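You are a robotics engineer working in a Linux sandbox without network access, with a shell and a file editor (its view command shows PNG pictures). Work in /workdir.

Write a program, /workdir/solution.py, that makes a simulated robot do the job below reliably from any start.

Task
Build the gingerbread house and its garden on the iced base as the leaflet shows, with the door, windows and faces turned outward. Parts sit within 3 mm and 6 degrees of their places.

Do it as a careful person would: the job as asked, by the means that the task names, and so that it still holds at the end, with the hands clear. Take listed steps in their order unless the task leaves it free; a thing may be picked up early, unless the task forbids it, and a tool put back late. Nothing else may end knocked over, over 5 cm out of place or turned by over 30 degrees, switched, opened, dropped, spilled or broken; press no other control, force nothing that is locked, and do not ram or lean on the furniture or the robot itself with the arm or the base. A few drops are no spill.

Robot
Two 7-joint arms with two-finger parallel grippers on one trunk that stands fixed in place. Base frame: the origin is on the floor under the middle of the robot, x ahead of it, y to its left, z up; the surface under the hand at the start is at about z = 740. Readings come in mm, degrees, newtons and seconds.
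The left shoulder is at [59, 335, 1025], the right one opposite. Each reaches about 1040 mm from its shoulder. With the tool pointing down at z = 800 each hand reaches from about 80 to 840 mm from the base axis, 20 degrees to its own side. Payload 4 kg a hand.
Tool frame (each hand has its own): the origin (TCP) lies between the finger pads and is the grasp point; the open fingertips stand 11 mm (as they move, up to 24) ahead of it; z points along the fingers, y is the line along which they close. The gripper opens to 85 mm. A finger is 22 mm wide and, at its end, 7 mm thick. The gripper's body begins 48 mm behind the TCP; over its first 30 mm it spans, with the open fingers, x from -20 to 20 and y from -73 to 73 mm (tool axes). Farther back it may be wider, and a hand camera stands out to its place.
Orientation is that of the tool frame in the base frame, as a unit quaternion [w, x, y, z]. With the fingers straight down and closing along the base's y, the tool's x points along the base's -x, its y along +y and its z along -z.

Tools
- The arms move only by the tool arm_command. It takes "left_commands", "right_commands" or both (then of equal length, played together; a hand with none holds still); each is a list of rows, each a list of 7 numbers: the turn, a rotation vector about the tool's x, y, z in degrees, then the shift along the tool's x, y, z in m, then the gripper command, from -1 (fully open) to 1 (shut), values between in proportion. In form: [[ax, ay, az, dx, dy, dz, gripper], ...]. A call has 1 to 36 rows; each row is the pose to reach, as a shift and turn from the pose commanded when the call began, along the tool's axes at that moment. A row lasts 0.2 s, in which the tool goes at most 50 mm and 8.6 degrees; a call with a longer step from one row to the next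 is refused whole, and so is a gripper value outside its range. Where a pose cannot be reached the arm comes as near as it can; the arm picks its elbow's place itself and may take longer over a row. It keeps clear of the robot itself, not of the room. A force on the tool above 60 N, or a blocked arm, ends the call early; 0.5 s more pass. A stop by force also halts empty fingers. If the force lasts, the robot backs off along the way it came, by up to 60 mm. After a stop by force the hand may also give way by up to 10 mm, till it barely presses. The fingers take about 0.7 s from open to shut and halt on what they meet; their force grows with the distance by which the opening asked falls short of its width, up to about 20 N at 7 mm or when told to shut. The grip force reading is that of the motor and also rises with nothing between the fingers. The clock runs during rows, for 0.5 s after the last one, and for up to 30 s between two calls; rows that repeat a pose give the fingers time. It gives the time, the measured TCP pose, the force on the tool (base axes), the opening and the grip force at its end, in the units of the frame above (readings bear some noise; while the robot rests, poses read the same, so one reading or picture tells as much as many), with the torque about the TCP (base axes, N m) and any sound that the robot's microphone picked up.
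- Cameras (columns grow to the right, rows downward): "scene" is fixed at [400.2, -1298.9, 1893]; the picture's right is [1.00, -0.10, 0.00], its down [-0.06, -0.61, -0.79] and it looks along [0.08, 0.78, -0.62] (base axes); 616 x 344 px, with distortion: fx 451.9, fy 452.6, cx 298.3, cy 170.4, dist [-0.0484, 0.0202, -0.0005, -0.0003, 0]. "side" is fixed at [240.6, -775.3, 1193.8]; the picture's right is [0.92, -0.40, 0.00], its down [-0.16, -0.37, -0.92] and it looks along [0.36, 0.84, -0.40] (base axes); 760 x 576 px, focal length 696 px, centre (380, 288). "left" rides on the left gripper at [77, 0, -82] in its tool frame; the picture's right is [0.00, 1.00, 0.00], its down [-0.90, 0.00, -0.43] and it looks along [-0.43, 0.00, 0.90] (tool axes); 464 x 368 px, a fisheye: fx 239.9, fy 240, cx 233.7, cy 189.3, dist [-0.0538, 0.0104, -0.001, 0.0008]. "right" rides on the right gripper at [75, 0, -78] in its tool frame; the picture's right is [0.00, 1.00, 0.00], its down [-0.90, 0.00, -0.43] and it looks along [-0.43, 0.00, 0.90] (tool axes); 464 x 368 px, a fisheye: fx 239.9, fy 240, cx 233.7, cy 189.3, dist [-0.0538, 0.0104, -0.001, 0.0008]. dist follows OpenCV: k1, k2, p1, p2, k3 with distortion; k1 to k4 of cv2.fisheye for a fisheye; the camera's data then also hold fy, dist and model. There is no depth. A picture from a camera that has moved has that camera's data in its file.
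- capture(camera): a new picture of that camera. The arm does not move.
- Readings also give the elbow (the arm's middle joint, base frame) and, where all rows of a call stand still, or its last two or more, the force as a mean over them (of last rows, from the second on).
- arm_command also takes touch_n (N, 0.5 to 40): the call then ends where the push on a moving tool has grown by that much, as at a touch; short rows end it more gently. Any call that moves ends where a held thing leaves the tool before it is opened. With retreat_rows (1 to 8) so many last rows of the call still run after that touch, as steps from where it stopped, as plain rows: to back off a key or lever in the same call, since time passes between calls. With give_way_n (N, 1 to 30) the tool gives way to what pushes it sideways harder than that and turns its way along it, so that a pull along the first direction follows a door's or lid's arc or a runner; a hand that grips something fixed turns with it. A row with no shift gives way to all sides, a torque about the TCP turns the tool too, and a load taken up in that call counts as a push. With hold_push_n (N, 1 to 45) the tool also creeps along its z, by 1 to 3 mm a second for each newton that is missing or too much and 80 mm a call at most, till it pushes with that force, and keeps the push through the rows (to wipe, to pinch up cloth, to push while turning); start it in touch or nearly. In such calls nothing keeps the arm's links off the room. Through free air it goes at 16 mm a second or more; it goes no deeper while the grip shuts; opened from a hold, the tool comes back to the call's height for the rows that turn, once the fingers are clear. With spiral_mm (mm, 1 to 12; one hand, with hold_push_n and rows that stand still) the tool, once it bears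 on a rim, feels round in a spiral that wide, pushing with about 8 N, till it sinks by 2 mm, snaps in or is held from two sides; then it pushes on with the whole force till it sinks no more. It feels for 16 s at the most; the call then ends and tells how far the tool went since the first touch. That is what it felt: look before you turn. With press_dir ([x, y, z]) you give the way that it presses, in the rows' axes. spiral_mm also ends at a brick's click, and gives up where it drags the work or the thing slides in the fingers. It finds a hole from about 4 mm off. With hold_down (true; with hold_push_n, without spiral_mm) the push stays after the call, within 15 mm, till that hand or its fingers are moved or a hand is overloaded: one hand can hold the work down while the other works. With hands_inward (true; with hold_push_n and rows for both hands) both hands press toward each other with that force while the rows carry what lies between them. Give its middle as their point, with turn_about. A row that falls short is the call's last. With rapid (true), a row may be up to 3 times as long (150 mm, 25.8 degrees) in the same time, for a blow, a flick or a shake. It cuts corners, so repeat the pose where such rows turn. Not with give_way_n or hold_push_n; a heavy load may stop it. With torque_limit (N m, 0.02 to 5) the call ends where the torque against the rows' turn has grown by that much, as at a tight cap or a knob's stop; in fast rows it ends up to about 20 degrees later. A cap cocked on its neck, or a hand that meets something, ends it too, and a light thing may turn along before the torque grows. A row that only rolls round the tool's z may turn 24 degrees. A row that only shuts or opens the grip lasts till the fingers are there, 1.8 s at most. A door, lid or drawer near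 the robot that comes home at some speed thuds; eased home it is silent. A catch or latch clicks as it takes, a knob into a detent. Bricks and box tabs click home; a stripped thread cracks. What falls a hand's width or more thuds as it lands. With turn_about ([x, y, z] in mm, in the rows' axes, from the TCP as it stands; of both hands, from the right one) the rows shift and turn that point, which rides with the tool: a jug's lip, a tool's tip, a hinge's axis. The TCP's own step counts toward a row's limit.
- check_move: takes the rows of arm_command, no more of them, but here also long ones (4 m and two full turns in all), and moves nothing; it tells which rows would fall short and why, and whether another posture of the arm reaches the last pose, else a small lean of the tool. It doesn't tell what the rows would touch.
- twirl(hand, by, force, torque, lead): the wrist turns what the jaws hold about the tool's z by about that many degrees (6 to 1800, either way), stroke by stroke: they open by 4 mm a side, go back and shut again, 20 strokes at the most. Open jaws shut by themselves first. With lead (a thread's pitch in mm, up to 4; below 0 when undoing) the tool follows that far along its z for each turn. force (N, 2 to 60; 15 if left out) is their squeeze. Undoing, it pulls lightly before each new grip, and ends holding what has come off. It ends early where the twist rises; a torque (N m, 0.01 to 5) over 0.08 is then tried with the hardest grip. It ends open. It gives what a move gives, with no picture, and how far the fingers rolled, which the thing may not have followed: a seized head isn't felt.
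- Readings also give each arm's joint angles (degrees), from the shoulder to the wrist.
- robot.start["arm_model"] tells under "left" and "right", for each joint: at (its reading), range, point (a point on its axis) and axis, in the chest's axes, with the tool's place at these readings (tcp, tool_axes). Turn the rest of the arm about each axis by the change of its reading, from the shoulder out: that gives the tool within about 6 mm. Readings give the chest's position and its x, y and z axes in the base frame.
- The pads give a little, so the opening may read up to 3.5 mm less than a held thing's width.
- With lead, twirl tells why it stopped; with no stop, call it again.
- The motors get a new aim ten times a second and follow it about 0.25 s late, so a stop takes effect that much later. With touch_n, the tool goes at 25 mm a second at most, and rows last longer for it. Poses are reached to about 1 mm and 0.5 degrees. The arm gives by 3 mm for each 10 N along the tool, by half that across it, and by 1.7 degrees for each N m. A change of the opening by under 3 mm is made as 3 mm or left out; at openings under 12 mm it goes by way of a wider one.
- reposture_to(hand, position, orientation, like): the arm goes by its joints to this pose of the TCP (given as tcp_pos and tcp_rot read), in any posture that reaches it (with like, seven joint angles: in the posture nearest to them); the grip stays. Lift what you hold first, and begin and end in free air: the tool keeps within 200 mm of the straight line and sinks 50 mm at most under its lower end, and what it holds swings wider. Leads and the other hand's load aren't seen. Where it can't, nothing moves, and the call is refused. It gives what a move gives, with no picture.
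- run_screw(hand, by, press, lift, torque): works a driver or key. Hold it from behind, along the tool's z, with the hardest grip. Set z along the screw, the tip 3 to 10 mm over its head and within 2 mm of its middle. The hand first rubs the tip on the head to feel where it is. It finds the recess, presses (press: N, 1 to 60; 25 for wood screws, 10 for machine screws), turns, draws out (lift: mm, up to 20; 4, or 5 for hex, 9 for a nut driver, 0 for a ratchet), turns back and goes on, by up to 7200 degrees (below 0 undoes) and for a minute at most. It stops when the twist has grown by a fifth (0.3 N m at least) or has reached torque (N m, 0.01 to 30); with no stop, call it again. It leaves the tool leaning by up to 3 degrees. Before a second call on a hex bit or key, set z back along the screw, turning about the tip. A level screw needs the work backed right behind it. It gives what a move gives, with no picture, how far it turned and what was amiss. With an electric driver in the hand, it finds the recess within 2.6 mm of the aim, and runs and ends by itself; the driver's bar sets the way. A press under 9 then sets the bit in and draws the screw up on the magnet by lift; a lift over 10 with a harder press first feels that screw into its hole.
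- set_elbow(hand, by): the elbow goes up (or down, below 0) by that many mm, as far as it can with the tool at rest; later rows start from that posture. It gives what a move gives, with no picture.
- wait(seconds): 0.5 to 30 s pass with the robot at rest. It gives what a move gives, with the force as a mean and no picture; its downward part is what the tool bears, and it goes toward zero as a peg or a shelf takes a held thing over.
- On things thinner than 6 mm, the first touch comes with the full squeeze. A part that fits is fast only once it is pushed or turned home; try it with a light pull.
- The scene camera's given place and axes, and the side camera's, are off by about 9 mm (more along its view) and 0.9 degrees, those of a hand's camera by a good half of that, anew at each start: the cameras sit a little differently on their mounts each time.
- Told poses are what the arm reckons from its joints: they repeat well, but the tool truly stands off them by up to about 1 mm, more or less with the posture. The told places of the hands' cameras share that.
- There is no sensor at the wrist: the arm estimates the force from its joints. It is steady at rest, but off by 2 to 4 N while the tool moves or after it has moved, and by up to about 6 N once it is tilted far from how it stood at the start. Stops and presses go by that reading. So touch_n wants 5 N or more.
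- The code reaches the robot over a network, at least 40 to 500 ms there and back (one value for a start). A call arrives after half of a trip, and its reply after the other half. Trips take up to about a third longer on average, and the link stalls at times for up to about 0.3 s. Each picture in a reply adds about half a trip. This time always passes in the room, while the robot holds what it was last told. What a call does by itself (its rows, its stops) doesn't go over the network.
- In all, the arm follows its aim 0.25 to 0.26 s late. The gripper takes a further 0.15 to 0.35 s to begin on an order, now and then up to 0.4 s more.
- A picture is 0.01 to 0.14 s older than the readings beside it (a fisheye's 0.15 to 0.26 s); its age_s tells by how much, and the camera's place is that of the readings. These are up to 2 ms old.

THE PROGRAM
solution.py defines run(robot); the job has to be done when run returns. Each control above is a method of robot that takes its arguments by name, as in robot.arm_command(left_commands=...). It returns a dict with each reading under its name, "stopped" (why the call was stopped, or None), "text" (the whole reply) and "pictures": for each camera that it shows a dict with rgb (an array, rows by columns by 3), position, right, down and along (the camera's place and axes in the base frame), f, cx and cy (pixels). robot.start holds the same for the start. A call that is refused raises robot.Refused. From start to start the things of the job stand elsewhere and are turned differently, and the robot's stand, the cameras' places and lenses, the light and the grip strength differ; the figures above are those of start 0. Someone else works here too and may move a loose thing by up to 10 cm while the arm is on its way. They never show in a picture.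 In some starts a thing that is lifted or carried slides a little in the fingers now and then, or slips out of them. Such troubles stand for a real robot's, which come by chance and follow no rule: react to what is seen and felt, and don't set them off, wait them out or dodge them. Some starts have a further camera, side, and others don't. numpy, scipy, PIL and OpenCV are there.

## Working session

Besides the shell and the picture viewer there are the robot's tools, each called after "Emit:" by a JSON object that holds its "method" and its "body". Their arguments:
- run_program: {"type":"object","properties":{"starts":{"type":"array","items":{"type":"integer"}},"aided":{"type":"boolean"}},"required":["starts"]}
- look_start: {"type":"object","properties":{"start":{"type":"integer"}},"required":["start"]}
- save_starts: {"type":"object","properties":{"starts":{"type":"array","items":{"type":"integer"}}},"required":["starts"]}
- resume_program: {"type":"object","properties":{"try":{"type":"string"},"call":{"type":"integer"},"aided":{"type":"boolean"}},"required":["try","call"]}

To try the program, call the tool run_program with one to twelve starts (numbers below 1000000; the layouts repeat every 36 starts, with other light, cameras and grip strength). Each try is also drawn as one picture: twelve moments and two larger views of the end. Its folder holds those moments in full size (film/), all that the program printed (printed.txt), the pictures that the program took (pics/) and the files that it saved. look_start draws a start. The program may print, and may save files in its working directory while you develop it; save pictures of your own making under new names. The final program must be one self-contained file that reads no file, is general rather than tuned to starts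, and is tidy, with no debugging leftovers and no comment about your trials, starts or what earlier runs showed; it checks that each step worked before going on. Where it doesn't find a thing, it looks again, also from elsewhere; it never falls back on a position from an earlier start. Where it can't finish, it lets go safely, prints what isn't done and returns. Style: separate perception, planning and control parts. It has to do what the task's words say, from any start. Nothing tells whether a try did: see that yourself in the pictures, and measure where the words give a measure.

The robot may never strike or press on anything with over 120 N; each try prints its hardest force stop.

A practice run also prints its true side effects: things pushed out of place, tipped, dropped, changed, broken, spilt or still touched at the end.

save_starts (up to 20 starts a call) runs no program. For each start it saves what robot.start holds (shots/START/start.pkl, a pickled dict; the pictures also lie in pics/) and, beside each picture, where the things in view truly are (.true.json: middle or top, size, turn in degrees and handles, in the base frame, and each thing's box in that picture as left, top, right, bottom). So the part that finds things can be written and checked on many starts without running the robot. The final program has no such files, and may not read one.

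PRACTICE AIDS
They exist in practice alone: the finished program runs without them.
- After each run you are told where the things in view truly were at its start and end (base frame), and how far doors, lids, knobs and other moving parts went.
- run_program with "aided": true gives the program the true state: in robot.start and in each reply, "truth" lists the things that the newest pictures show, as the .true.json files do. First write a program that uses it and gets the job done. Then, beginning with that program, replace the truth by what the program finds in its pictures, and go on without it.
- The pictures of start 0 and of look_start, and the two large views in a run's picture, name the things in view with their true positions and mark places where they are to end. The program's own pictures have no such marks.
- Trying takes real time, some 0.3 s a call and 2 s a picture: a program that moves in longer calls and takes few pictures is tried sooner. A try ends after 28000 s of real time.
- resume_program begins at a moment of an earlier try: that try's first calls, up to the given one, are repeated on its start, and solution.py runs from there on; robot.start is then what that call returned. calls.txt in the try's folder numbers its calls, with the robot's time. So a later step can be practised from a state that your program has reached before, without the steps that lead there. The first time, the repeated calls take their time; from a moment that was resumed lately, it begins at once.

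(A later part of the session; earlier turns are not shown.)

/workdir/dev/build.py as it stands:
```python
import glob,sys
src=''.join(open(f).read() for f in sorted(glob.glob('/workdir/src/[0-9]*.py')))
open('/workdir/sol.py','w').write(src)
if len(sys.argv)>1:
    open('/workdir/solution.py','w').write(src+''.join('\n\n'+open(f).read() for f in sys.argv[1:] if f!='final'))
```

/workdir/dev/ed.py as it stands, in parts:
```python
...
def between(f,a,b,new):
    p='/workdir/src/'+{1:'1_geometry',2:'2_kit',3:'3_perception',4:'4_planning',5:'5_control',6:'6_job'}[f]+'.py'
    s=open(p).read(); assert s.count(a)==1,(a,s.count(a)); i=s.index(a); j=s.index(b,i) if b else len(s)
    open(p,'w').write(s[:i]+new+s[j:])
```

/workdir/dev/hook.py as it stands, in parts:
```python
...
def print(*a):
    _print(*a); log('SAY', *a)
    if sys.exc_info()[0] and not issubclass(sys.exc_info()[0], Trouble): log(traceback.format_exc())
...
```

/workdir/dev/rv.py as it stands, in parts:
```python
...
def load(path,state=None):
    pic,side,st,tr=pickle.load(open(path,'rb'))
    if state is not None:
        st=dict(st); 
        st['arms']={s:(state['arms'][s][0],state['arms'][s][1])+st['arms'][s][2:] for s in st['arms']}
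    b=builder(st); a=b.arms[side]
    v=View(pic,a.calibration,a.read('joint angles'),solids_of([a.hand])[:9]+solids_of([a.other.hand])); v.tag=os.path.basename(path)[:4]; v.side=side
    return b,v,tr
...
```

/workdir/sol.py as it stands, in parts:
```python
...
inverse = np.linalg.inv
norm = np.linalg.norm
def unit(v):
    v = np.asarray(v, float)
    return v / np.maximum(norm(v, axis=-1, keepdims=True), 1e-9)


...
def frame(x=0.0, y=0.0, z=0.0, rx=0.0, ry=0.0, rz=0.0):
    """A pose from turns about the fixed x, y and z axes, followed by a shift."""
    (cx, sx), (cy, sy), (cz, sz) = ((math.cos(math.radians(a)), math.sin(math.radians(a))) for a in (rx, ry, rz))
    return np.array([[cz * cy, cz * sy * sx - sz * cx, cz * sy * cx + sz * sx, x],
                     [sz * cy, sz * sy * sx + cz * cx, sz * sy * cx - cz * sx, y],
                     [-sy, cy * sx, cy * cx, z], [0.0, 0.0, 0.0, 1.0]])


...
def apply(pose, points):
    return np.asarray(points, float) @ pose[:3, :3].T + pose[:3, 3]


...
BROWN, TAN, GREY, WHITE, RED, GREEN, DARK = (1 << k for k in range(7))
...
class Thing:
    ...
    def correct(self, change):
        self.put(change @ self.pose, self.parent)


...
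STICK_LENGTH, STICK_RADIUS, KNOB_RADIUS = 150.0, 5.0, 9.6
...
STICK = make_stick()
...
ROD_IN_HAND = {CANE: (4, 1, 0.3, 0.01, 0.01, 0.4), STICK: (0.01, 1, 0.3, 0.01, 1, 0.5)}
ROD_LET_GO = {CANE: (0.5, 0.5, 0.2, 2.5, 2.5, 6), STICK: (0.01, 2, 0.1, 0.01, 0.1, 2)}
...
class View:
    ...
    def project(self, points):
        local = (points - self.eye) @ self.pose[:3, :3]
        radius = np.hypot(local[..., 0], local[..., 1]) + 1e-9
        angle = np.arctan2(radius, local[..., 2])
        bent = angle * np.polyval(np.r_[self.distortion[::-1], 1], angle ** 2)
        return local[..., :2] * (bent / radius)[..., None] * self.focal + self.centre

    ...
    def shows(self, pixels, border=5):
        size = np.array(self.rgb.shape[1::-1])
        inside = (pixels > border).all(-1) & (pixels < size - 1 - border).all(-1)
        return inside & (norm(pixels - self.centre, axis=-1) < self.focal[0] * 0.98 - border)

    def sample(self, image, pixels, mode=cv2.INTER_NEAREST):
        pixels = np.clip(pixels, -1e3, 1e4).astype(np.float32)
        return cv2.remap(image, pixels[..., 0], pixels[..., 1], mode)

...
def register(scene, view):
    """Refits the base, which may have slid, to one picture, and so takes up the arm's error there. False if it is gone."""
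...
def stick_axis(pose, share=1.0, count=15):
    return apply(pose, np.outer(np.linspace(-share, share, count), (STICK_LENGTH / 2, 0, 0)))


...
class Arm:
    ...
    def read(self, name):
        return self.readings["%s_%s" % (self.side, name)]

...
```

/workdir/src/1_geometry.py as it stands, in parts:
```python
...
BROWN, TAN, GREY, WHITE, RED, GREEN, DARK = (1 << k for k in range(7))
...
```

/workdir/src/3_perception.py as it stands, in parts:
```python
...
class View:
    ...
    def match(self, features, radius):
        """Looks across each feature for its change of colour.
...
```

```bash
cd /workdir && sed -n 100,121p src/2_kit.py; cat dev/t119.py; cat dev/m_cane.py; sed -n '/^class View/,/^class /p' src/3_perception.py | grep -n "def " ; sed -n '/^def pinch_holds/,/^def stick_holds/p' src/4_planning.py; ls -d runs/0[5-8]*/ | while read d; do n=$(ls $d | grep -c "^v.*pkl"); [ $n -gt 40 ] && echo -n "$d $n; "; done; nproc
```

```text
# Where the parts go, in the frame of the base, whose garden lies toward -y
HOUSE_X, GABLE_Y = -30.0, (-15.0, 85.0)
CANE_X, CANE_Y = (-58.0, -14.0), -80.0
GARDEN_SLOTS = {"gingerbread man": (40.0, -72.0), "snowman": (105.0, -35.0), "forked tree": (105.0, 50.0),
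                "left fence": (-108.0, -92.0), "right fence": (108.0, -92.0)}

GABLE_OUTLINE = (tab(30) + [(66, 0), (66, 66.2), (55.7, 74.8), (54.35, 72), (54.35, 36), (45.65, 36), (45.65, 72),
                            (44.2, 76), (44.2, 84.5)]
                 + [on_slope(*p) for p in ((40, 0), (40, 9), (38, 12), (24, 12), (22, 9), (22, 0), (0, 0))])
TREE_SIDE = [(33, 0), (33, 13), (17.5, 35), (26, 35), (13.5, 57), (20.5, 57)]
WINDOW_BARS = [line for s in (-1, 1) for k in (-1, 0, 1)
               for line in ([(21 * s + 12 * k, 22), (21 * s + 12 * k, 46)], [(11 * s, 34 + 14 * k), (31 * s, 34 + 14 * k)])]
FENCE_BARS = [[(x, 4), (x, 26)] for x in (-25.5, -8.5, 8.5, 25.5)] + [[(-29, z), (29, z)] for z in (9.5, 19.5)]

BASE, SLOTS = make_base()
LEAFLET = make_leaflet()
RACK = make_rack()
ROOF = make_roof()
CANE = make_cane()
STICK = make_stick()
from dev.rv import *
for run in sorted(glob.glob('runs/080_start*')+glob.glob('runs/063_start*')):
    if not os.path.exists(run+'/end.pkl'): continue
    b=builder(pickle.load(open(run+'/end.pkl','rb'))); row=[]
    for place in b.steps[-1]:
        if place.name not in b.filled: continue
        cane=b.scene[b.filled[place.name]]; cane.local=place.poses[0]
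        p=pinching_pick(b.scene,cane); cloud=b.scene.cloud(without=[cane])
        row.append(p and '%s %s %.1f cl %.1f st %.2f'%(p.side[0],(p.hold.tool@FINGERS_DOWN)[:3,2].round(2),p.cost,clearance(hand_boxes(p.hold.wide),p.tool(0),cloud),strain(p.side,p.tool(0))))
    print(run[5:],b.base.pose[:2,3].round(),round(heading(b.base.pose)),row)
def main(robot):
    b = begin(robot)
    b.survey(); b.steps = b.steps[-1:]
    def tr(pose):
        c = apply(pose, CANE.middle)
        t = min((t for t in G['r'].truth if 'cane' in t['name']), key=lambda t: norm(np.array(t['centre']) - c), default=None)
        return '??' if t is None else '%.1f/%s/%.1f' % ((t['yaw'] - heading(pose) + 180) % 360 - 180, t['tilt'], t['centre'][2])
    plans = []
    while b.open_steps():
        places = b.open_steps()[0]; parts = [t for t in b.scene if t.model is CANE and t.name not in b.filled.values()]
        plan = b.best_plan(parts, places); b.carry(plan, b.base); b.filled[plan.place.name] = plan.pick.part.name
        plan.pick.part.local = plan.goal; plans.append(plan)
    all_holds = pinch_holds()
    for k, (lean, angle) in enumerate([(25, 12), (25, -12), (20, -7), (20, 7), (25, -18), (25, 18), (25, 0), (20, 0)]):
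        plan = plans[k % 2]; part = plan.pick.part; goal = b.base.pose @ plan.goal
        globals()['pinch_holds'] = lambda: [h for h in all_holds if abs((plan.goal @ h.tool)[1, 2] - math.sin(math.radians(lean))) < 0.01]
        try:
            if angle: b.spin(part, angle)
            row = []
            _look = Arm.look
            def look(arm): v = _look(arm); row.append(tr(goal)); return v
            Arm.look = look
            part.local = plan.goal
            b.straighten(part)
            min(b.arms.values(), key=lambda a: norm(a.pose[:3, 3] - goal[:3, 3])).look()
            Arm.look = _look
            print('TRIAL', lean, angle, plan.place.name, *row)
        except Trouble as e:
            print('trouble', e); break
4:    def __init__(self, picture, calibration, angles, hands):
17:    def update(self):
22:    def project(self, points):
29:    def rays(self, pixels):
36:    def at_height(self, pixels, z):
40:    def shows(self, pixels, border=5):
45:    def sample(self, image, pixels, mode=cv2.INTER_NEAREST):
49:    def labels_at(self, points):
54:    def table_colour(self):
63:    def first_hits(self, things, rays):
66:    def visible(self, features, things):
83:    def match(self, features, radius):
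105:def window(profiles, shift):
110:def around(profiles, best, reach):
114:def find_edges(colours, labels, codes, weight):
126:def find_lines(colours, labels, codes, weight):
137:def plan_grid(area, spacing, z):
142:def twist_map(pose):
150:def solve_robustly(rows, offsets, sigma, so_far, scale):
def pinch_holds():
    """The top of a cane's hook by its faces, with the hand leaning out of the hook's plane."""
    return [Hold(frame(*HOOK, ry=tilt) @ frame(z=10.7, rx=lean) @ frame(rz=flip), 5.5, 8, 6.5, 8, abs(lean) / 12 + abs(tilt) / 8)
            for lean in (-25, -20, -15, 15, 20, 25) for tilt in (0, -12, 12, -24, 24) for flip in (0, 180)]


def stick_holds():
runs/050_start42/ 108; runs/050_start44/ 102; runs/050_start47/ 82; runs/050_start61/ 88; runs/050_start64/ 150; runs/051_start100/ 62; runs/051_start105/ 50; runs/051_start72/ 77; runs/051_start76/ 91; runs/051_start78/ 81; runs/051_start80/ 74; runs/051_start83/ 90; runs/051_start84/ 116; runs/051_start89/ 114; runs/051_start92/ 125; runs/051_start98/ 87; runs/052_start72/ 81; runs/052_start92/ 170; runs/056_start108/ 146; runs/056_start110/ 99; runs/056_start111/ 76; runs/056_start112/ 88; runs/056_start113/ 83; runs/056_start114/ 75; runs/056_start115/ 81; runs/056_start116/ 78; runs/056_start117/ 77; runs/056_start118/ 80; runs/056_start119/ 93; runs/059_start109/ 84; runs/059_start117/ 90; runs/059_start120/ 100; runs/059_start121/ 88; runs/059_start122/ 77; runs/059_start123/ 75; runs/059_start124/ 76; runs/059_start125/ 168; runs/059_start127/ 86; runs/059_start128/ 116; runs/059_start129/ 75; runs/060_start108/ 148; runs/060_start112/ 53; runs/060_start120/ 79; runs/060_start125/ 80; runs/060_start128/ 53; runs/061_start108/ 131; runs/061_start112/ 113; runs/061_start120/ 53; runs/061_start123/ 78; runs/061_start126/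 81; runs/061_start127/ 85; runs/061_start128/ 121; runs/063_start108/ 130; runs/063_start120/ 101; runs/063_start125/ 156; runs/063_start130/ 53; runs/063_start131/ 97; runs/063_start132/ 79; runs/063_start133/ 90; runs/063_start134/ 90; runs/071_start136/ 90; runs/071_start137/ 75; runs/071_start138/ 76; runs/071_start139/ 57; runs/071_start140/ 77; runs/071_start141/ 84; runs/071_start142/ 43; runs/071_start143/ 90; runs/080_start144/ 116; runs/080_start145/ 85; runs/080_start146/ 83; runs/080_start147/ 76; runs/080_start148/ 64; runs/080_start149/ 83; runs/080_start150/ 76; runs/080_start151/ 79; runs/080_start152/ 93; runs/080_start153/ 88; runs/080_start154/ 83; runs/080_start155/ 87; runs/085_start165/ 72; runs/086_start155/ 85; runs/086_start158/ 90; runs/086_start165/ 55; runs/086_start167/ 91; runs/087_start165/ 41; 2
```

```bash
cd /workdir && sed -n '/^def make_cane/,/^def make_stick/p' src/2_kit.py; grep -n "^HOOK\|HOOK =" src/*.py; sed -n '/^class View/,/def labels_at/p' src/3_perception.py; cat dev/rv.py; sed -n '/^def picks_for/,/^def step_plans/p' src/4_planning.py | head -90; sed -n '/^def fingertip/,/^def hand_model/p' src/*.py
```

```text
def make_cane():
    """Origin where the stem enters its hole; the hook points along x. Only the hook's stripes are always alike."""
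    rounded_tip = (0, 2 - TAB_DEPTH)
    path = [(x, 0, z) for x, z in [rounded_tip, (0, HOOK[2])] + arc(HOOK[0], HOOK[2], 10.7, 160, -20, 10)]
    colours = [RED | PALE] + [RED, RED, PALE, PALE] * 3
    rods, features = [rod(a, b, 3.9, colour) for a, b, colour in zip(path, path[1:], colours)], Features()
    for piece in rods[1:]:
        features += piece.features(1.5, ~RED if piece.colour == RED else BROWN | TAN, False)
    for k, angle in enumerate(range(140, 0, -40)):
        joint = frame(*HOOK, ry=-angle) @ frame(10.7)
        features += Features([(3.9 * d, np.cross(UP, d), UP * (-1) ** (k + 1), d, d) for d in map(direction, range(0, 360, 15))],
                             [(EDGE, RED, PALE | DARK)] * 24).moved(joint)
    return Model(rods, features)


def make_stick():
src/2_kit.py:11:HOOK = (10.0, 0.0, 50.0)    # the centre of a cane's bend
class View:
    """One picture of a hand's camera, with the solids of the hands that may stand in it."""

    def __init__(self, picture, calibration, angles, hands):
        self.calibration, self.joints = calibration, calibration.joint_axes(angles)
        axes = Rotation.from_matrix(np.array([picture[k] for k in ("right", "down", "along")]).T)
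        self.told = make_pose(axes.as_matrix(), picture["position"])
        self.focal = np.array([picture["f"], picture.get("fy", picture["f"])])
        self.centre = np.array([picture["cx"], picture["cy"]])
        self.distortion = np.array(picture["dist"][:4], float)
        self.rgb, self.hands = np.asarray(picture["rgb"], np.float32), hands
        self.update()
        if calibration.table_colour is None:
            calibration.table_colour = self.table_colour()
        self.labels = classify(cv2.GaussianBlur(self.rgb, (3, 3), 0.6), calibration.table_colour)

    def update(self):
        """Takes up the arm's newest calibration."""
        self.pose = self.calibration.bend(self.joints) @ self.told @ from_step(self.calibration.values[:6])
        self.eye = self.pose[:3, 3]

    def project(self, points):
        local = (points - self.eye) @ self.pose[:3, :3]
        radius = np.hypot(local[..., 0], local[..., 1]) + 1e-9
        angle = np.arctan2(radius, local[..., 2])
        bent = angle * np.polyval(np.r_[self.distortion[::-1], 1], angle ** 2)
        return local[..., :2] * (bent / radius)[..., None] * self.focal + self.centre

    def rays(self, pixels):
        flat = (pixels - self.centre) / self.focal
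        bent = angle = norm(flat, axis=-1, keepdims=True) + 1e-9
        for _ in range(6):
            angle = bent / np.polyval(np.r_[self.distortion[::-1], 1], angle ** 2)
        return np.concatenate([flat / bent * np.sin(angle), np.cos(angle)], -1) @ self.pose[:3, :3].T

    def at_height(self, pixels, z):
        rays = self.rays(pixels)
        return self.eye + rays * ((z - self.eye[2]) / rays[..., 2])[..., None]

    def shows(self, pixels, border=5):
        size = np.array(self.rgb.shape[1::-1])
        inside = (pixels > border).all(-1) & (pixels < size - 1 - border).all(-1)
        return inside & (norm(pixels - self.centre, axis=-1) < self.focal[0] * 0.98 - border)

    def sample(self, image, pixels, mode=cv2.INTER_NEAREST):
        pixels = np.clip(pixels, -1e3, 1e4).astype(np.float32)
        return cv2.remap(image, pixels[..., 0], pixels[..., 1], mode)

    def labels_at(self, points):
"""replay helpers: load views pickled by the hook"""
from dev.tp import *
import glob, os
class _R:
    def __init__(s,start): s.start=start
def builder(st):
    b=Builder(_R(st['readings']))
    for n,(l,p) in st['things'].items():
        if n in b.scene.things:
            b.scene[n].local=l; b.scene[n].parent=b.arms.get(p) or b.scene.things.get(p)
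    for s,(v,c,aim,asked,load) in st['arms'].items():
        a=b.arms[s]; a.calibration.values=v; a.calibration.table_colour=c; a.aim=aim; a.asked=asked; a.load=b.scene.things.get(load)
    b.filled=dict(st['filled'])
    return b
def load(path,state=None):
    pic,side,st,tr=pickle.load(open(path,'rb'))
    if state is not None:
        st=dict(st); 
        st['arms']={s:(state['arms'][s][0],state['arms'][s][1])+st['arms'][s][2:] for s in st['arms']}
    b=builder(st); a=b.arms[side]
    v=View(pic,a.calibration,a.read('joint angles'),solids_of([a.hand])[:9]+solids_of([a.other.hand])); v.tag=os.path.basename(path)[:4]; v.side=side
    return b,v,tr
def endviews(run):
    st=pickle.load(open(run+'/end.pkl','rb')); b=builder(st); vs=[]
    for p in sorted(glob.glob(run+'/v*.pkl')):
        pic,side,s,tr=pickle.load(open(p,'rb')); a=b.arms[side]; a.readings.update(s['readings'])
        v=View(pic,a.calibration,a.read('joint angles'),solids_of([a.hand])[:9]+solids_of([a.other.hand])); v.tag=os.path.basename(p)[:4]; v.side=side; vs.append(v)
    return b,vs
def picks_for(scene, part):
    """The ways to take a part that touch nothing else."""
    cloud = scene.cloud(without=[part])
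    cloud = cloud[norm(cloud - part.pose[:3, 3], axis=1) < 300]
    spins = (0, -90, 90) if part.model is CANE and part.parent.model is RACK else (0,)
    holds = HOLDS[part.model] + LEANING_ROOF_HOLDS * (part.model is ROOF and slant(part.pose) > 45)
    picks = (Pick(side, part, hold, cloud, spin) for side in SHOULDERS for hold in holds for spin in spins)
    return [pick for pick in picks if pick.cost < np.inf]


def spinning_pick(scene, cane, angle):
    """The best way to hold a cane for a spin in its hole, or None."""
    cloud = scene.cloud(without=[cane])

    def cost(pick):
        way = np.array([turned(pick.tool(0), UP * angle * share, cane.pose[:3, 3]) for share in (0.25, 0.5, 0.75, 1.0)])
        return pick.cost + strain_cost(pick.side, way) + crowding_cost(way, pick.hold.loose, cloud) + 99 * (abs(pick.twist - angle) > 170)

    return min((pick for pick in picks_for(scene, cane) if not pick.spin and cost(pick) < np.inf), key=cost, default=None)


def pinching_pick(scene, cane):
    """The best way to pinch the hook of a cane, or None."""
    cloud = scene.cloud(without=[cane])
    picks = (Pick(side, cane, hold, cloud) for side in SHOULDERS for hold in pinch_holds())
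    return min((pick for pick in picks if pick.cost < np.inf), key=lambda pick: pick.cost, default=None)


def crossing_cost(scene, roof, goal):
    """The cost of the tall things, other than the house, between a roof and the front of its eave."""
    cloud = scene.cloud(without=scene.family(scene["base"]) + [roof])
    way = np.linspace(roof.pose[:3, 3], goal[:3, 3] + direction(heading(goal)) * 130, 12)
    return np.mean([(cloud[norm((cloud - point)[:, :2], axis=1) < 100, 2] - TABLE_Z - 20).max(initial=0) for point in way]) / 6


def step_plans(scene, parts, places, origin):
def fingertip(opening):
    """How far the fingertips stand ahead of the TCP."""
    return math.sqrt(57.0 ** 2 - (opening / 2 - 5) ** 2) - 32.6


def finger_boxes(opening):
    """Boxes (lowest and highest corner, in the tool frame) around the fingers and their links."""
    h, t = opening / 2, fingertip(opening)
    finger = [(11, h, h + 7.5, t - 38, t), (11, h, h + 14, t - 43, t - 6), (14, h, min(h + 33, 74), t - 54, t - 42),
              (17, min(h, 15), min(h + 46, 74), t - 70, t - 54)]
    boxes = [((-x, a, z0), (x, b, z1)) for x, y0, y1, z0, z1 in finger for a, b in ((y0, y1), (-y1, -y0))]
    span = 66 + opening / 10
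    return np.array(boxes + [((-20, -span, -88), (20, span, -46))])


def hand_boxes(opening):
    """The fingers, the gripper's body, the cameras and the wrist."""
    rest = [((-57, -45, -190), (39, 45, -78)), ((39, -18, -125), (101, 18, -79)),
            ((39, -48, -190), (86, 48, -120)), ((-48, -48, -360), (48, 48, -190))]
    return np.r_[finger_boxes(opening), rest]


@functools.cache
def hand_model(opening):
```

```bash
cd /workdir && cp -r src src_ed47 && cat > dev/ed48.py <<'EOF'
from dev.ed import *
between(3,'def align_stick(view, pose):','def stick_axis(','''def stripe_strength(view, pixels):
    """How much pixels look like the stick's red, as against gingerbread and icing."""
    red, green, blue = view.sample(view.rgb, pixels, cv2.INTER_LINEAR).transpose(2, 0, 1)
    return np.maximum(red - green - 2 * np.abs(green - blue), 0)


def stick_overrun(view, pose, side):
    """Roughly how far the stick lies along itself from a pose, if its stripes go on well beyond an end; else 0."""
    along, shifts = np.arange(-165, 166, 2), np.arange(-84, 85, 2)
    pixels = view.project(apply(pose, along[:, None, None] * (1, 0, 0) + np.outer(np.arange(-5, 5.1, 0.5), side)))
    stripes = stripe_strength(view, pixels).max(1)
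    shown = view.shows(pixels).all(1) & (view.sample(view.labels, pixels)[:, 10] & DARK == 0)
    votes = np.where(stripes > max(0.4 * np.percentile(stripes * shown, 85), 12), 1, -1) * shown
    covers = np.abs(along - shifts[:, None]) <= STICK_LENGTH / 2
    worth = covers @ votes - 0.05 * np.abs(shifts)
    best = worth.argmax()
    beyond = votes[covers[best] & (np.abs(along) > STICK_LENGTH / 2)].sum()
    return shifts[best] if abs(shifts[best]) > 24 and beyond >= 10 else 0


def align_stick(view, pose):
    """The stick's pose, moved along itself to where its stripes end. An end that is seen askew counts for less."""
    side = unit(np.cross(apply(inverse(pose), view.eye), (1, 0, 0)))
    pose = pose @ frame(stick_overrun(view, pose, side))
    shifts, half, eye = np.arange(-30, 30, 0.25), STICK_LENGTH / 2, apply(inverse(pose), view.eye)
    worth = -20 * np.abs(shifts)
    for end, across in itertools.product((-1, 1), range(-6, 7)):
        slope = (half - end * eye[0]) / norm(eye[1:])
        rim = half + slope * math.sqrt(max(STICK_RADIUS ** 2 - across ** 2, 0))
        along = shifts[:, None] + end * (rim + np.array([-2, -1, 1, 2]))
        pixels = view.project(apply(pose, along[..., None] * (1, 0, 0) + side * across))
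        stripes = stripe_strength(view, pixels) + view.sample(view.rgb, pixels, cv2.INTER_LINEAR)[..., 0] / 4 * (abs(across) < 3)
        worth += stripes @ (1, 1, -1, -1) * view.shows(pixels).all(1) / (1 + slope ** 2) ** 2
    return pose @ frame(shifts[worth.argmax()])


''')
EOF
python -m dev.ed48 && python dev/build.py && cat > dev/t121.py <<'EOF'
from dev.rv import *
import sys, sol
runs=sorted(glob.glob('runs/0[5678]*_start*'))[int(sys.argv[1])::2]
for run in runs:
    if not os.path.exists(run+'/log.txt'): continue
    L=open(run+'/log.txt').read().split('\n'); tags=[]; last=None
    for l in L:
        if l.startswith('  look'): last=l.split()[1]
        if l.startswith('    measured') and 'stick' in l: tags.append(last)
    for t in tags:
        try: b,v,tr=load(run+'/'+t+'.pkl')
        except Exception as e: continue
        s=b.stick; held=s.parent is not b.base
        if not held: register(b.scene,v)
        fit=b.scene.fit([v],s,ROD_IN_HAND[STICK] if held else ROD_LET_GO[STICK],(12,6,3,2))
        if fit.score>0.25: s.correct(fit.change)
        p=s.pose; side=unit(np.cross(apply(inverse(p),v.eye),(1,0,0)))
        ref=align_stick(v,p)
        row=[(inverse(ref)@align_stick(v,ref@frame(d)))[0,3] for d in (-70,-45,45,70)]
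        print(run[5:],t,'held' if held else 'free','over',stick_overrun(v,p,side),'fine %.1f'%(inverse(p)@ref)[0,3],np.round(row,1),flush=True)
EOF
(timeout 100 python -m dev.t121 0 > /tmp/t0.txt 2>&1 & timeout 100 python -m dev.t121 1 > /tmp/t1.txt 2>&1; wait); cat /tmp/t0.txt /tmp/t1.txt | awk '{$1=$1};1' | cut -c5- | head -170
```

```text
start42 v035 held over 0 fine 0.0 [ 0. -0. -0.2 -0.2]
start42 v204 held over 0 fine 1.0 [ 0. -0.2 -0.2 -0.2]
start42 v210 free over 0 fine -1.0 [0. 0. 0. 0.]
start47 v034 held over 0 fine 1.0 [ 0. 0. -0. 0.]
start100 v073 held over 0 fine 0.0 [0.2 0.2 0. 0. ]
start78 v050 held over 0 fine -0.5 [-0. -0. -0.3 -0.3]
start78 v217 held over 0 fine 1.0 [ 0. -0. -0. -0.]
start78 v223 free over 0 fine -0.2 [0. 0. 0. 0.]
start83 v034 held over 0 fine -1.3 [-0. 0. 0. -0.]
start83 v232 held over 0 fine 1.7 [ 0. 0. -0. 0.]
start83 v238 free over 0 fine 2.7 [0.2 0.2 0.2 0.2]
start98 v034 held over 0 fine 0.7 [ 0. 31. 44.8 32. ]
start98 v231 held over 0 fine -0.8 [0. 0.2 0. 0. ]
start98 v237 free over 0 fine 1.0 [0. 0. 0. 0.]
start72 v217 held over 0 fine 0.0 [25.2 25.2 25.2 25.2]
start92 v181 held over 0 fine 0.2 [ 0. 0. 45. 36.]
start111 v046 held over 0 fine -2.0 [-0. -0. -0. -0.]
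start111 v213 held over 0 fine 0.7 [-70. -45. -0. -0.]
start111 v219 free over 0 fine 1.8 [-70. -47. 0. 0.]
start113 v035 held over 0 fine -0.5 [-70. -45. -0.3 -0.3]
start113 v211 held over 0 fine -0.7 [0.3 0.3 0. 0. ]
start113 v217 free over 0 fine 0.3 [0. 0. 0. 0.]
start115 v037 held over 0 fine -0.8 [ 0. -0.2 -0.2 -0.5]
start115 v213 held over 0 fine 1.5 [-0. -0. -0. -0.]
start115 v219 free over 0 fine -0.8 [-0. -0.3 -0.3 -0.3]
start117 v042 held over 0 fine -0.7 [-70. -45. -0.5 -0.5]
start119 v040 held over 0 fine -0.8 [0. 0. 0. 0.]
start119 v262 held over 0 fine -0.2 [0. 0. 0. 0.]
start119 v268 free over 0 fine -0.5 [0. 0. 0. 0.]
start117 v040 held over 0 fine -0.5 [-70. -45. -0.2 -0. ]
start117 v248 held over 0 fine 0.2 [-0. 0. 0. 76.]
start117 v254 free over 0 fine 3.5 [ 0. 0. 0. -0.]
start117 v256 free over 0 fine -3.5 [-0. -0. -0. -0.]
start121 v040 held over 0 fine 0.0 [0. 0.3 0. 0. ]
start121 v254 held over 0 fine -0.2 [ 0. 0. 0. -0.]
start121 v260 free over 0 fine -1.0 [-0. -0. -0. -0.]
start123 v037 held over 0 fine 0.3 [ 0.3 0.3 0. 70. ]
start123 v211 held over 0 fine -2.5 [0. 0. 0. 0.]
start123 v217 free over 0 fine 0.8 [0. 0. 0.8 0.8]
start127 v035 held over 0 fine 0.7 [-0. -0. -0. 0.]
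start127 v215 held over 0 fine 1.0 [ 0. -0. 0. 0.]
start127 v221 free over 0 fine -2.3 [-0.2 -0.5 -0.3 -0.3]
start129 v210 held over 0 fine -0.2 [0. 0. 0. 0.]
start129 v212 held over 0 fine 0.0 [-7.7 -7.7 -7.7 -7.7]
start129 v218 free over 0 fine -5.0 [-0. -0.3 0.2 -0. ]
start112 v154 held over 0 fine 3.3 [0. 0. 0. 0.]
start125 v161 held over 0 fine -0.2 [ 0. 0. -0.2 -0.2]
start108 v216 held over 0 fine 9.5 [-0.2 -0.2 45. 30. ]
start108 v393 held over 0 fine 4.7 [ -0.3 -45. 42.2 42.5]
start108 v399 free over 0 fine 5.7 [-0. 0. 43.7 71.2]
start127 v038 held over 0 fine 1.7 [-0. -0. -0. -0.]
start127 v228 held over 0 fine -0.2 [0. 0. 0. 0.]
start127 v234 free over 0 fine -0.5 [ 0. 0. -0. 0.]
start112 v326 held over 0 fine 1.0 [ 0. 0. -0. -0.]
start112 v332 free over 0 fine 7.2 [ 0. 0. -0. 0.]
start112 v340 free over 0 fine 0.5 [0. 0. 0. 0.]
start120 v159 held over 0 fine -0.3 [0.2 0. 0. 0. ]
start120 v332 held over 0 fine 0.2 [ 0. 0. -0. -0.]
start120 v338 free over 0 fine 1.0 [-0. -0. -0. -0.]
start130 v039 held over 0 fine 0.0 [0.5 0.5 0. 0. ]
start132 v045 held over 0 fine 0.5 [-0. -0. -0.2 -0. ]
start132 v225 held over 0 fine 0.0 [ 0. 0. -0.2 -0.2]
start132 v231 free over 0 fine -0.2 [-0. 0.2 0.2 0.5]
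start134 v036 held over 0 fine -0.5 [-0. -0. -0. -0.]
start134 v264 held over 0 fine 0.0 [0.8 0.8 0.5 0.5]
start134 v270 free over 0 fine -0.2 [0. 0. 0. 0.]
start130 v248 held over 0 fine 0.5 [ 0. 0. -0.5 -0.5]
start130 v262 held over 0 fine -0.5 [-0.5 -0.5 45. -0.5]
start130 v268 free over 0 fine 0.0 [ 0.3 0.3 47.3 32.8]
start136 v081 held over 0 fine -0.2 [0.2 0.2 0. 0. ]
start136 v270 held over 0 fine -0.5 [ 0.2 0.2 0.2 -0. ]
start136 v276 free over 0 fine 0.2 [ 0. 0. 0. -0.]
start138 v037 held over 0 fine 0.2 [0.2 0.3 0. 0. ]
start138 v224 held over 0 fine 0.3 [0. 0. 0. 0.]
start138 v230 free over 0 fine 0.8 [0. 0. 0. 0.]
start140 v040 held over 0 fine 0.2 [ 0. -0. -0.2 -0.2]
start140 v245 held over 0 fine -0.8 [-0. -0. -0. 0.]
start140 v251 free over 0 fine 0.5 [0. 0. 0. 0.]
start142 v036 held over 0 fine 0.2 [0.2 0.2 0. 0. ]
start144 v157 held over 0 fine -0.5 [0.2 0.2 0. 0. ]
start144 v347 held over 0 fine 0.5 [ 0.2 0.2 -0. 0.3]
start144 v353 free over 0 fine 1.8 [-0. -0. 0. -0.]
start146 v039 held over 0 fine 0.2 [ 0.2 0.3 -0. -0. ]
start146 v243 held over 0 fine -0.7 [0. 0. 0. 0.]
start146 v249 free over 0 fine 0.8 [0.3 0.2 0.2 0.3]
start148 v079 held over 0 fine 0.0 [0.2 0.2 0.2 0. ]
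start150 v039 held over 0 fine -1.2 [ 0. -0. 0. -0.3]
start150 v237 held over 0 fine -1.7 [0.2 0.2 0. 0. ]
start150 v243 free over 0 fine -1.5 [-0. -0. -0. -0.]
start152 v054 held over 0 fine 0.0 [ 0. 0. 45. 70.]
start152 v294 held over 0 fine 0.5 [ 0. -45. 45. 70.]
start152 v300 free over 0 fine 0.0 [-0. 0.2 45. 70.3]
start154 v041 held over 0 fine -6.2 [14. 19. 45. 70.]
start154 v043 held over 0 fine 0.2 [-0.5 -0.5 45. 70. ]
start154 v247 held over 0 fine 0.0 [-0.2 -0.2 45. 38.3]
start154 v253 free over 0 fine 0.2 [-0. -0. 48.2 70.5]
start158 v039 held over 0 fine 0.8 [0. 0. 0. 0.]
start167 v039 held over 0 fine 0.5 [0.3 0.3 0.2 0. ]
start44 v034 held over 0 fine 1.0 [ 0. -0. -0. -0.]
start44 v254 held over 0 fine 1.0 [ 0. 0. -0.5 -0.2]
start44 v260 free over 0 fine -0.2 [ 0. 0. 0. -0.]
start61 v035 held over 0 fine 0.2 [0.2 0.2 0.3 0. ]
start61 v238 held over 0 fine 0.0 [0. 0. 0. 0.]
start61 v244 free over 0 fine 0.0 [ 0. -0.5 0. -0. ]
start64 v085 held over 0 fine 0.5 [ 0. -0. 48.5 -0. ]
start105 v036 held over 0 fine -0.2 [0. 0. 0. 0.]
start76 v081 held over 0 fine -0.5 [0. 0. 0. 0.]
start76 v257 held over 0 fine 1.3 [ 0. -0. 0. 0.]
start76 v263 free over 0 fine 0.5 [0. 0.3 0.3 0.3]
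start80 v034 held over 0 fine -0.5 [ 0. 0. -0.2 -0.2]
start80 v203 held over 0 fine 0.2 [-0. 0. 45. -1.2]
start80 v209 free over 0 fine 0.3 [ 0. 0. 44.8 36.8]
start99 v034 held over 0 fine 0.5 [0. 0. 0. 0.]
start108 v233 held over 0 fine -2.7 [-35.5 -45. 0.3 0.2]
start108 v409 held over 0 fine -0.0 [-70. -43.8 0.2 0.2]
start108 v415 free over 0 fine 0.5 [-69.5 -45. 0.2 0.3]
start110 v037 held over 0 fine -1.8 [ 0.2 0.2 -0. -0. ]
start110 v295 held over 0 fine 0.3 [ 0.3 -0. -0. 0. ]
start110 v301 free over 0 fine 1.0 [-0. 0.2 0.3 0.2]
start112 v236 held over 0 fine -0.8 [-70. -45. 0. 0.]
start112 v242 free over 0 fine -0.0 [-38.3 -45. -0. -0. ]
start114 v038 held over 0 fine 0.5 [ 0. 0. 0. -0.]
start114 v219 held over 0 fine -0.8 [ 0. 0. -0.2 -0.2]
start114 v225 free over 0 fine 0.5 [-0. -0. -0. -0.]
start116 v038 held over 0 fine 0.8 [ 0. -0. -0.2 -0.2]
start116 v219 held over 0 fine 0.0 [ 0. 0. 0. -0.]
start116 v225 free over 0 fine -0.5 [ 0. 0. 46. 0.]
start118 v041 held over 0 fine -4.3 [12. 11. 45. 70.]
start118 v220 held over 0 fine 2.2 [-0. -0.2 -0.2 -0.2]
start118 v226 free over 0 fine -2.3 [-0. -0. -0. -0.]
start118 v228 free over 0 fine 1.5 [ 0.2 0.2 46.5 70. ]
start118 v230 free over 0 fine 2.2 [-0. 0. 42.5 42. ]
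start109 v232 held over 0 fine 0.5 [-0. -0. -0. -0.]
start109 v238 free over 0 fine 0.8 [-0. 0. 0.5 0.5]
start122 v038 held over 0 fine -1.0 [ 0. 0. -0.2 -0.2]
start122 v230 held over 0 fine 2.8 [ 0. 0. 0. -0.2]
start122 v236 free over 0 fine -1.2 [0. 0. 0. 0.]
start124 v039 held over 0 fine -1.0 [-69.5 -46.5 0. 0. ]
start124 v216 held over 0 fine 0.2 [-70. -45. -0. -0.]
start124 v222 free over 0 fine 1.2 [-70. -45. 0. 0.]
start128 v148 held over 0 fine 1.3 [ 0.3 0.2 45. 36. ]
start128 v351 held over 0 fine 0.0 [-0.2 0. -0.2 -0.2]
start128 v357 free over 0 fine -1.3 [ 0. 0. 44.8 71. ]
start108 v456 held over 0 fine 6.0 [-0.2 -0.2 45. 70. ]
start120 v232 held over 0 fine -0.8 [-0. 39. 45. 70.]
start128 v161 held over 0 fine -0.8 [ 0. -0. -0. 0.]
start112 v078 held over 0 fine 2.2 [0. 0. 0. 0.]
start112 v326 held over 0 fine 1.5 [-0. -0. -0.2 0. ]
start112 v332 free over 0 fine 0.7 [ 0. 0. 0. -0.]
start123 v038 held over 0 fine -0.3 [ 0.2 -0. -0. -0. ]
start123 v221 held over 0 fine -1.2 [ 0. 0. 0. 70.]
start123 v227 free over 0 fine -0.0 [-0. -0. -0. -0.]
start126 v036 held over 0 fine 2.5 [-0. 0. -0. -0.]
start126 v239 held over 0 fine -0.8 [-0. 0.2 0. 0. ]
start126 v245 free over 0 fine 1.2 [0. 0. 0. 0.]
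start128 v164 held over 0 fine -0.2 [-0.2 -0. 45.5 -0.2]
start128 v359 held over 0 fine 0.8 [ 0.2 0.2 -0.3 -0.2]
start128 v365 free over 0 fine 0.5 [ 0.3 0.3 44.5 68.2]
start108 v193 held over 0 fine 2.5 [0.2 0.2 0. 0. ]
start108 v366 held over 0 fine -0.7 [ 0. 0. -0.2 -0.2]
start108 v372 free over 0 fine -0.8 [-0. -0.3 -0.3 -0. ]
start125 v156 held over 0 fine 0.5 [-0. 0.2 -0. -0. ]
start125 v454 held over 0 fine -2.3 [ 0.2 0.2 0.2 -0. ]
start125 v460 free over 0 fine 0.5 [0. 0.2 0. 0. ]
start131 v037 held over 0 fine 0.0 [-0. -0.5 -0.5 0. ]
start131 v253 held over 0 fine 0.7 [ 0.2 0.2 -0. -0. ]
start131 v259 free over 0 fine -0.8 [-0. -0. 0. 0.]
start133 v039 held over 0 fine 0.5 [ 0.2 -0. 0. -0. ]
start133 v268 held over 0 fine 0.2 [ 0.2 0.3 -0. 0. ]
start133 v274 free over 0 fine 0.0 [ 0. 0. 0. -0.]
```

```bash
cd /workdir && sed -n '/^def classify/,/^class /p' src/3_perception.py; grep -n "^BROWN\|BROWN, " src/1_geometry.py src/2_kit.py | head -3; cat > dev/ed49.py <<'EOF'
from dev.ed import *
between(3,'def stick_overrun(view, pose, side):','def align_stick(','''def stick_overrun(view, pose, side):
    """Roughly how far the stick lies along itself from a pose, where that is much; else 0.

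    Red speaks for the stick, gingerbread against it. Pale may be its white side as well as what lies behind it.
    """
    along, shifts = np.arange(-165, 166, 2), np.arange(-84, 85, 2)
    pixels = view.project(apply(pose, along[:, None, None] * (1, 0, 0) + np.outer(np.arange(-5, 5.1, 0.5), side)))
    stripes, labels = stripe_strength(view, pixels).max(1), view.sample(view.labels, pixels)[:, 6:15]
    shown = view.shows(pixels).all(1) & (labels[:, 4] & DARK == 0)
    red, brown = stripes > max(0.4 * np.percentile(stripes * shown, 85), 12), (labels & (BROWN | TAN) > 0).mean(1) > 0.5
    votes = np.select([red, brown], [1, -1], -0.1) * shown
    worth = (np.abs(along - shifts[:, None]) <= STICK_LENGTH / 2) @ votes - 0.05 * np.abs(shifts)
    best = worth.argmax()
    return shifts[best] if abs(shifts[best]) > 24 and worth[best] > worth[shifts == 0] + 10 else 0


''')
EOF
cat /tmp/t0.txt /tmp/t1.txt > /tmp/old.txt; python -m dev.ed49 && python dev/build.py && (timeout 100 python -m dev.t121 0 > /tmp/t0.txt 2>&1 & timeout 100 python -m dev.t121 1 > /tmp/t1.txt 2>&1; wait); cat /tmp/t0.txt /tmp/t1.txt > /tmp/new.txt; python - <<'EOF'
import re,numpy as np
for f in ('/tmp/old.txt','/tmp/new.txt'):
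    R={'held':[], 'free':[]}; fp=[]
    for l in open(f):
        m=re.match(r'(\S+) (\S+) (\w+) over (\S+) fine (\S+) \[(.*)\]',l)
        if not m: print(l); continue
        if float(m[4]): fp.append(l)
        R[m[3]].append(np.abs(np.array(m[6].split(),float)))
    print(f,{k:(len(v),(np.array(v)<3).mean(0).round(2)) for k,v in R.items()},fp)
EOF
```

```text
def classify(rgb, table_colour):
    """The colour class of every pixel, judged against the colour of the table."""
    red, light, blue = np.moveaxis(np.log((rgb + 3) / (table_colour + 3)), -1, 0)
    warm, yellow = red - light, light - blue
    rules = [((warm < -0.18) & (yellow > 0.1), GREEN),
             ((warm > 0.13) & (yellow < 0.4 * warm) & (red > -1.0), RED),
             ((warm > 0.37) | ((warm > 0.27) & (light < -0.9)), BROWN),
             (light < -0.85, DARK),
             ((warm > 0.13) & (yellow > 0.2), TAN),
             (light > 0.22, WHITE)]
    return np.select(*zip(*rules), GREY).astype(np.uint8)


class Calibration:
src/1_geometry.py:140:BROWN, TAN, GREY, WHITE, RED, GREEN, DARK = (1 << k for k in range(7))
src/2_kit.py:53:    rim, edges = cake.features(7.0, PALE), sum((marks(o, 0, EDGE, BROWN, PALE, True, 3.5) for o in outlines), Features())
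src/2_kit.py:76:    holes = [marks(rectangle(-21, y, 20.2, 9.2), 7, EDGE, PALE, BROWN, True) for y in (-50, 50)]
/tmp/old.txt {'held': (136, array([0.9 , 0.88, 0.85, 0.86])), 'free': (64, array([0.94, 0.92, 0.84, 0.86]))} []
/tmp/new.txt {'held': (136, array([0.92, 0.9 , 0.86, 0.9 ])), 'free': (64, array([0.95, 0.94, 0.84, 0.89]))} []
```

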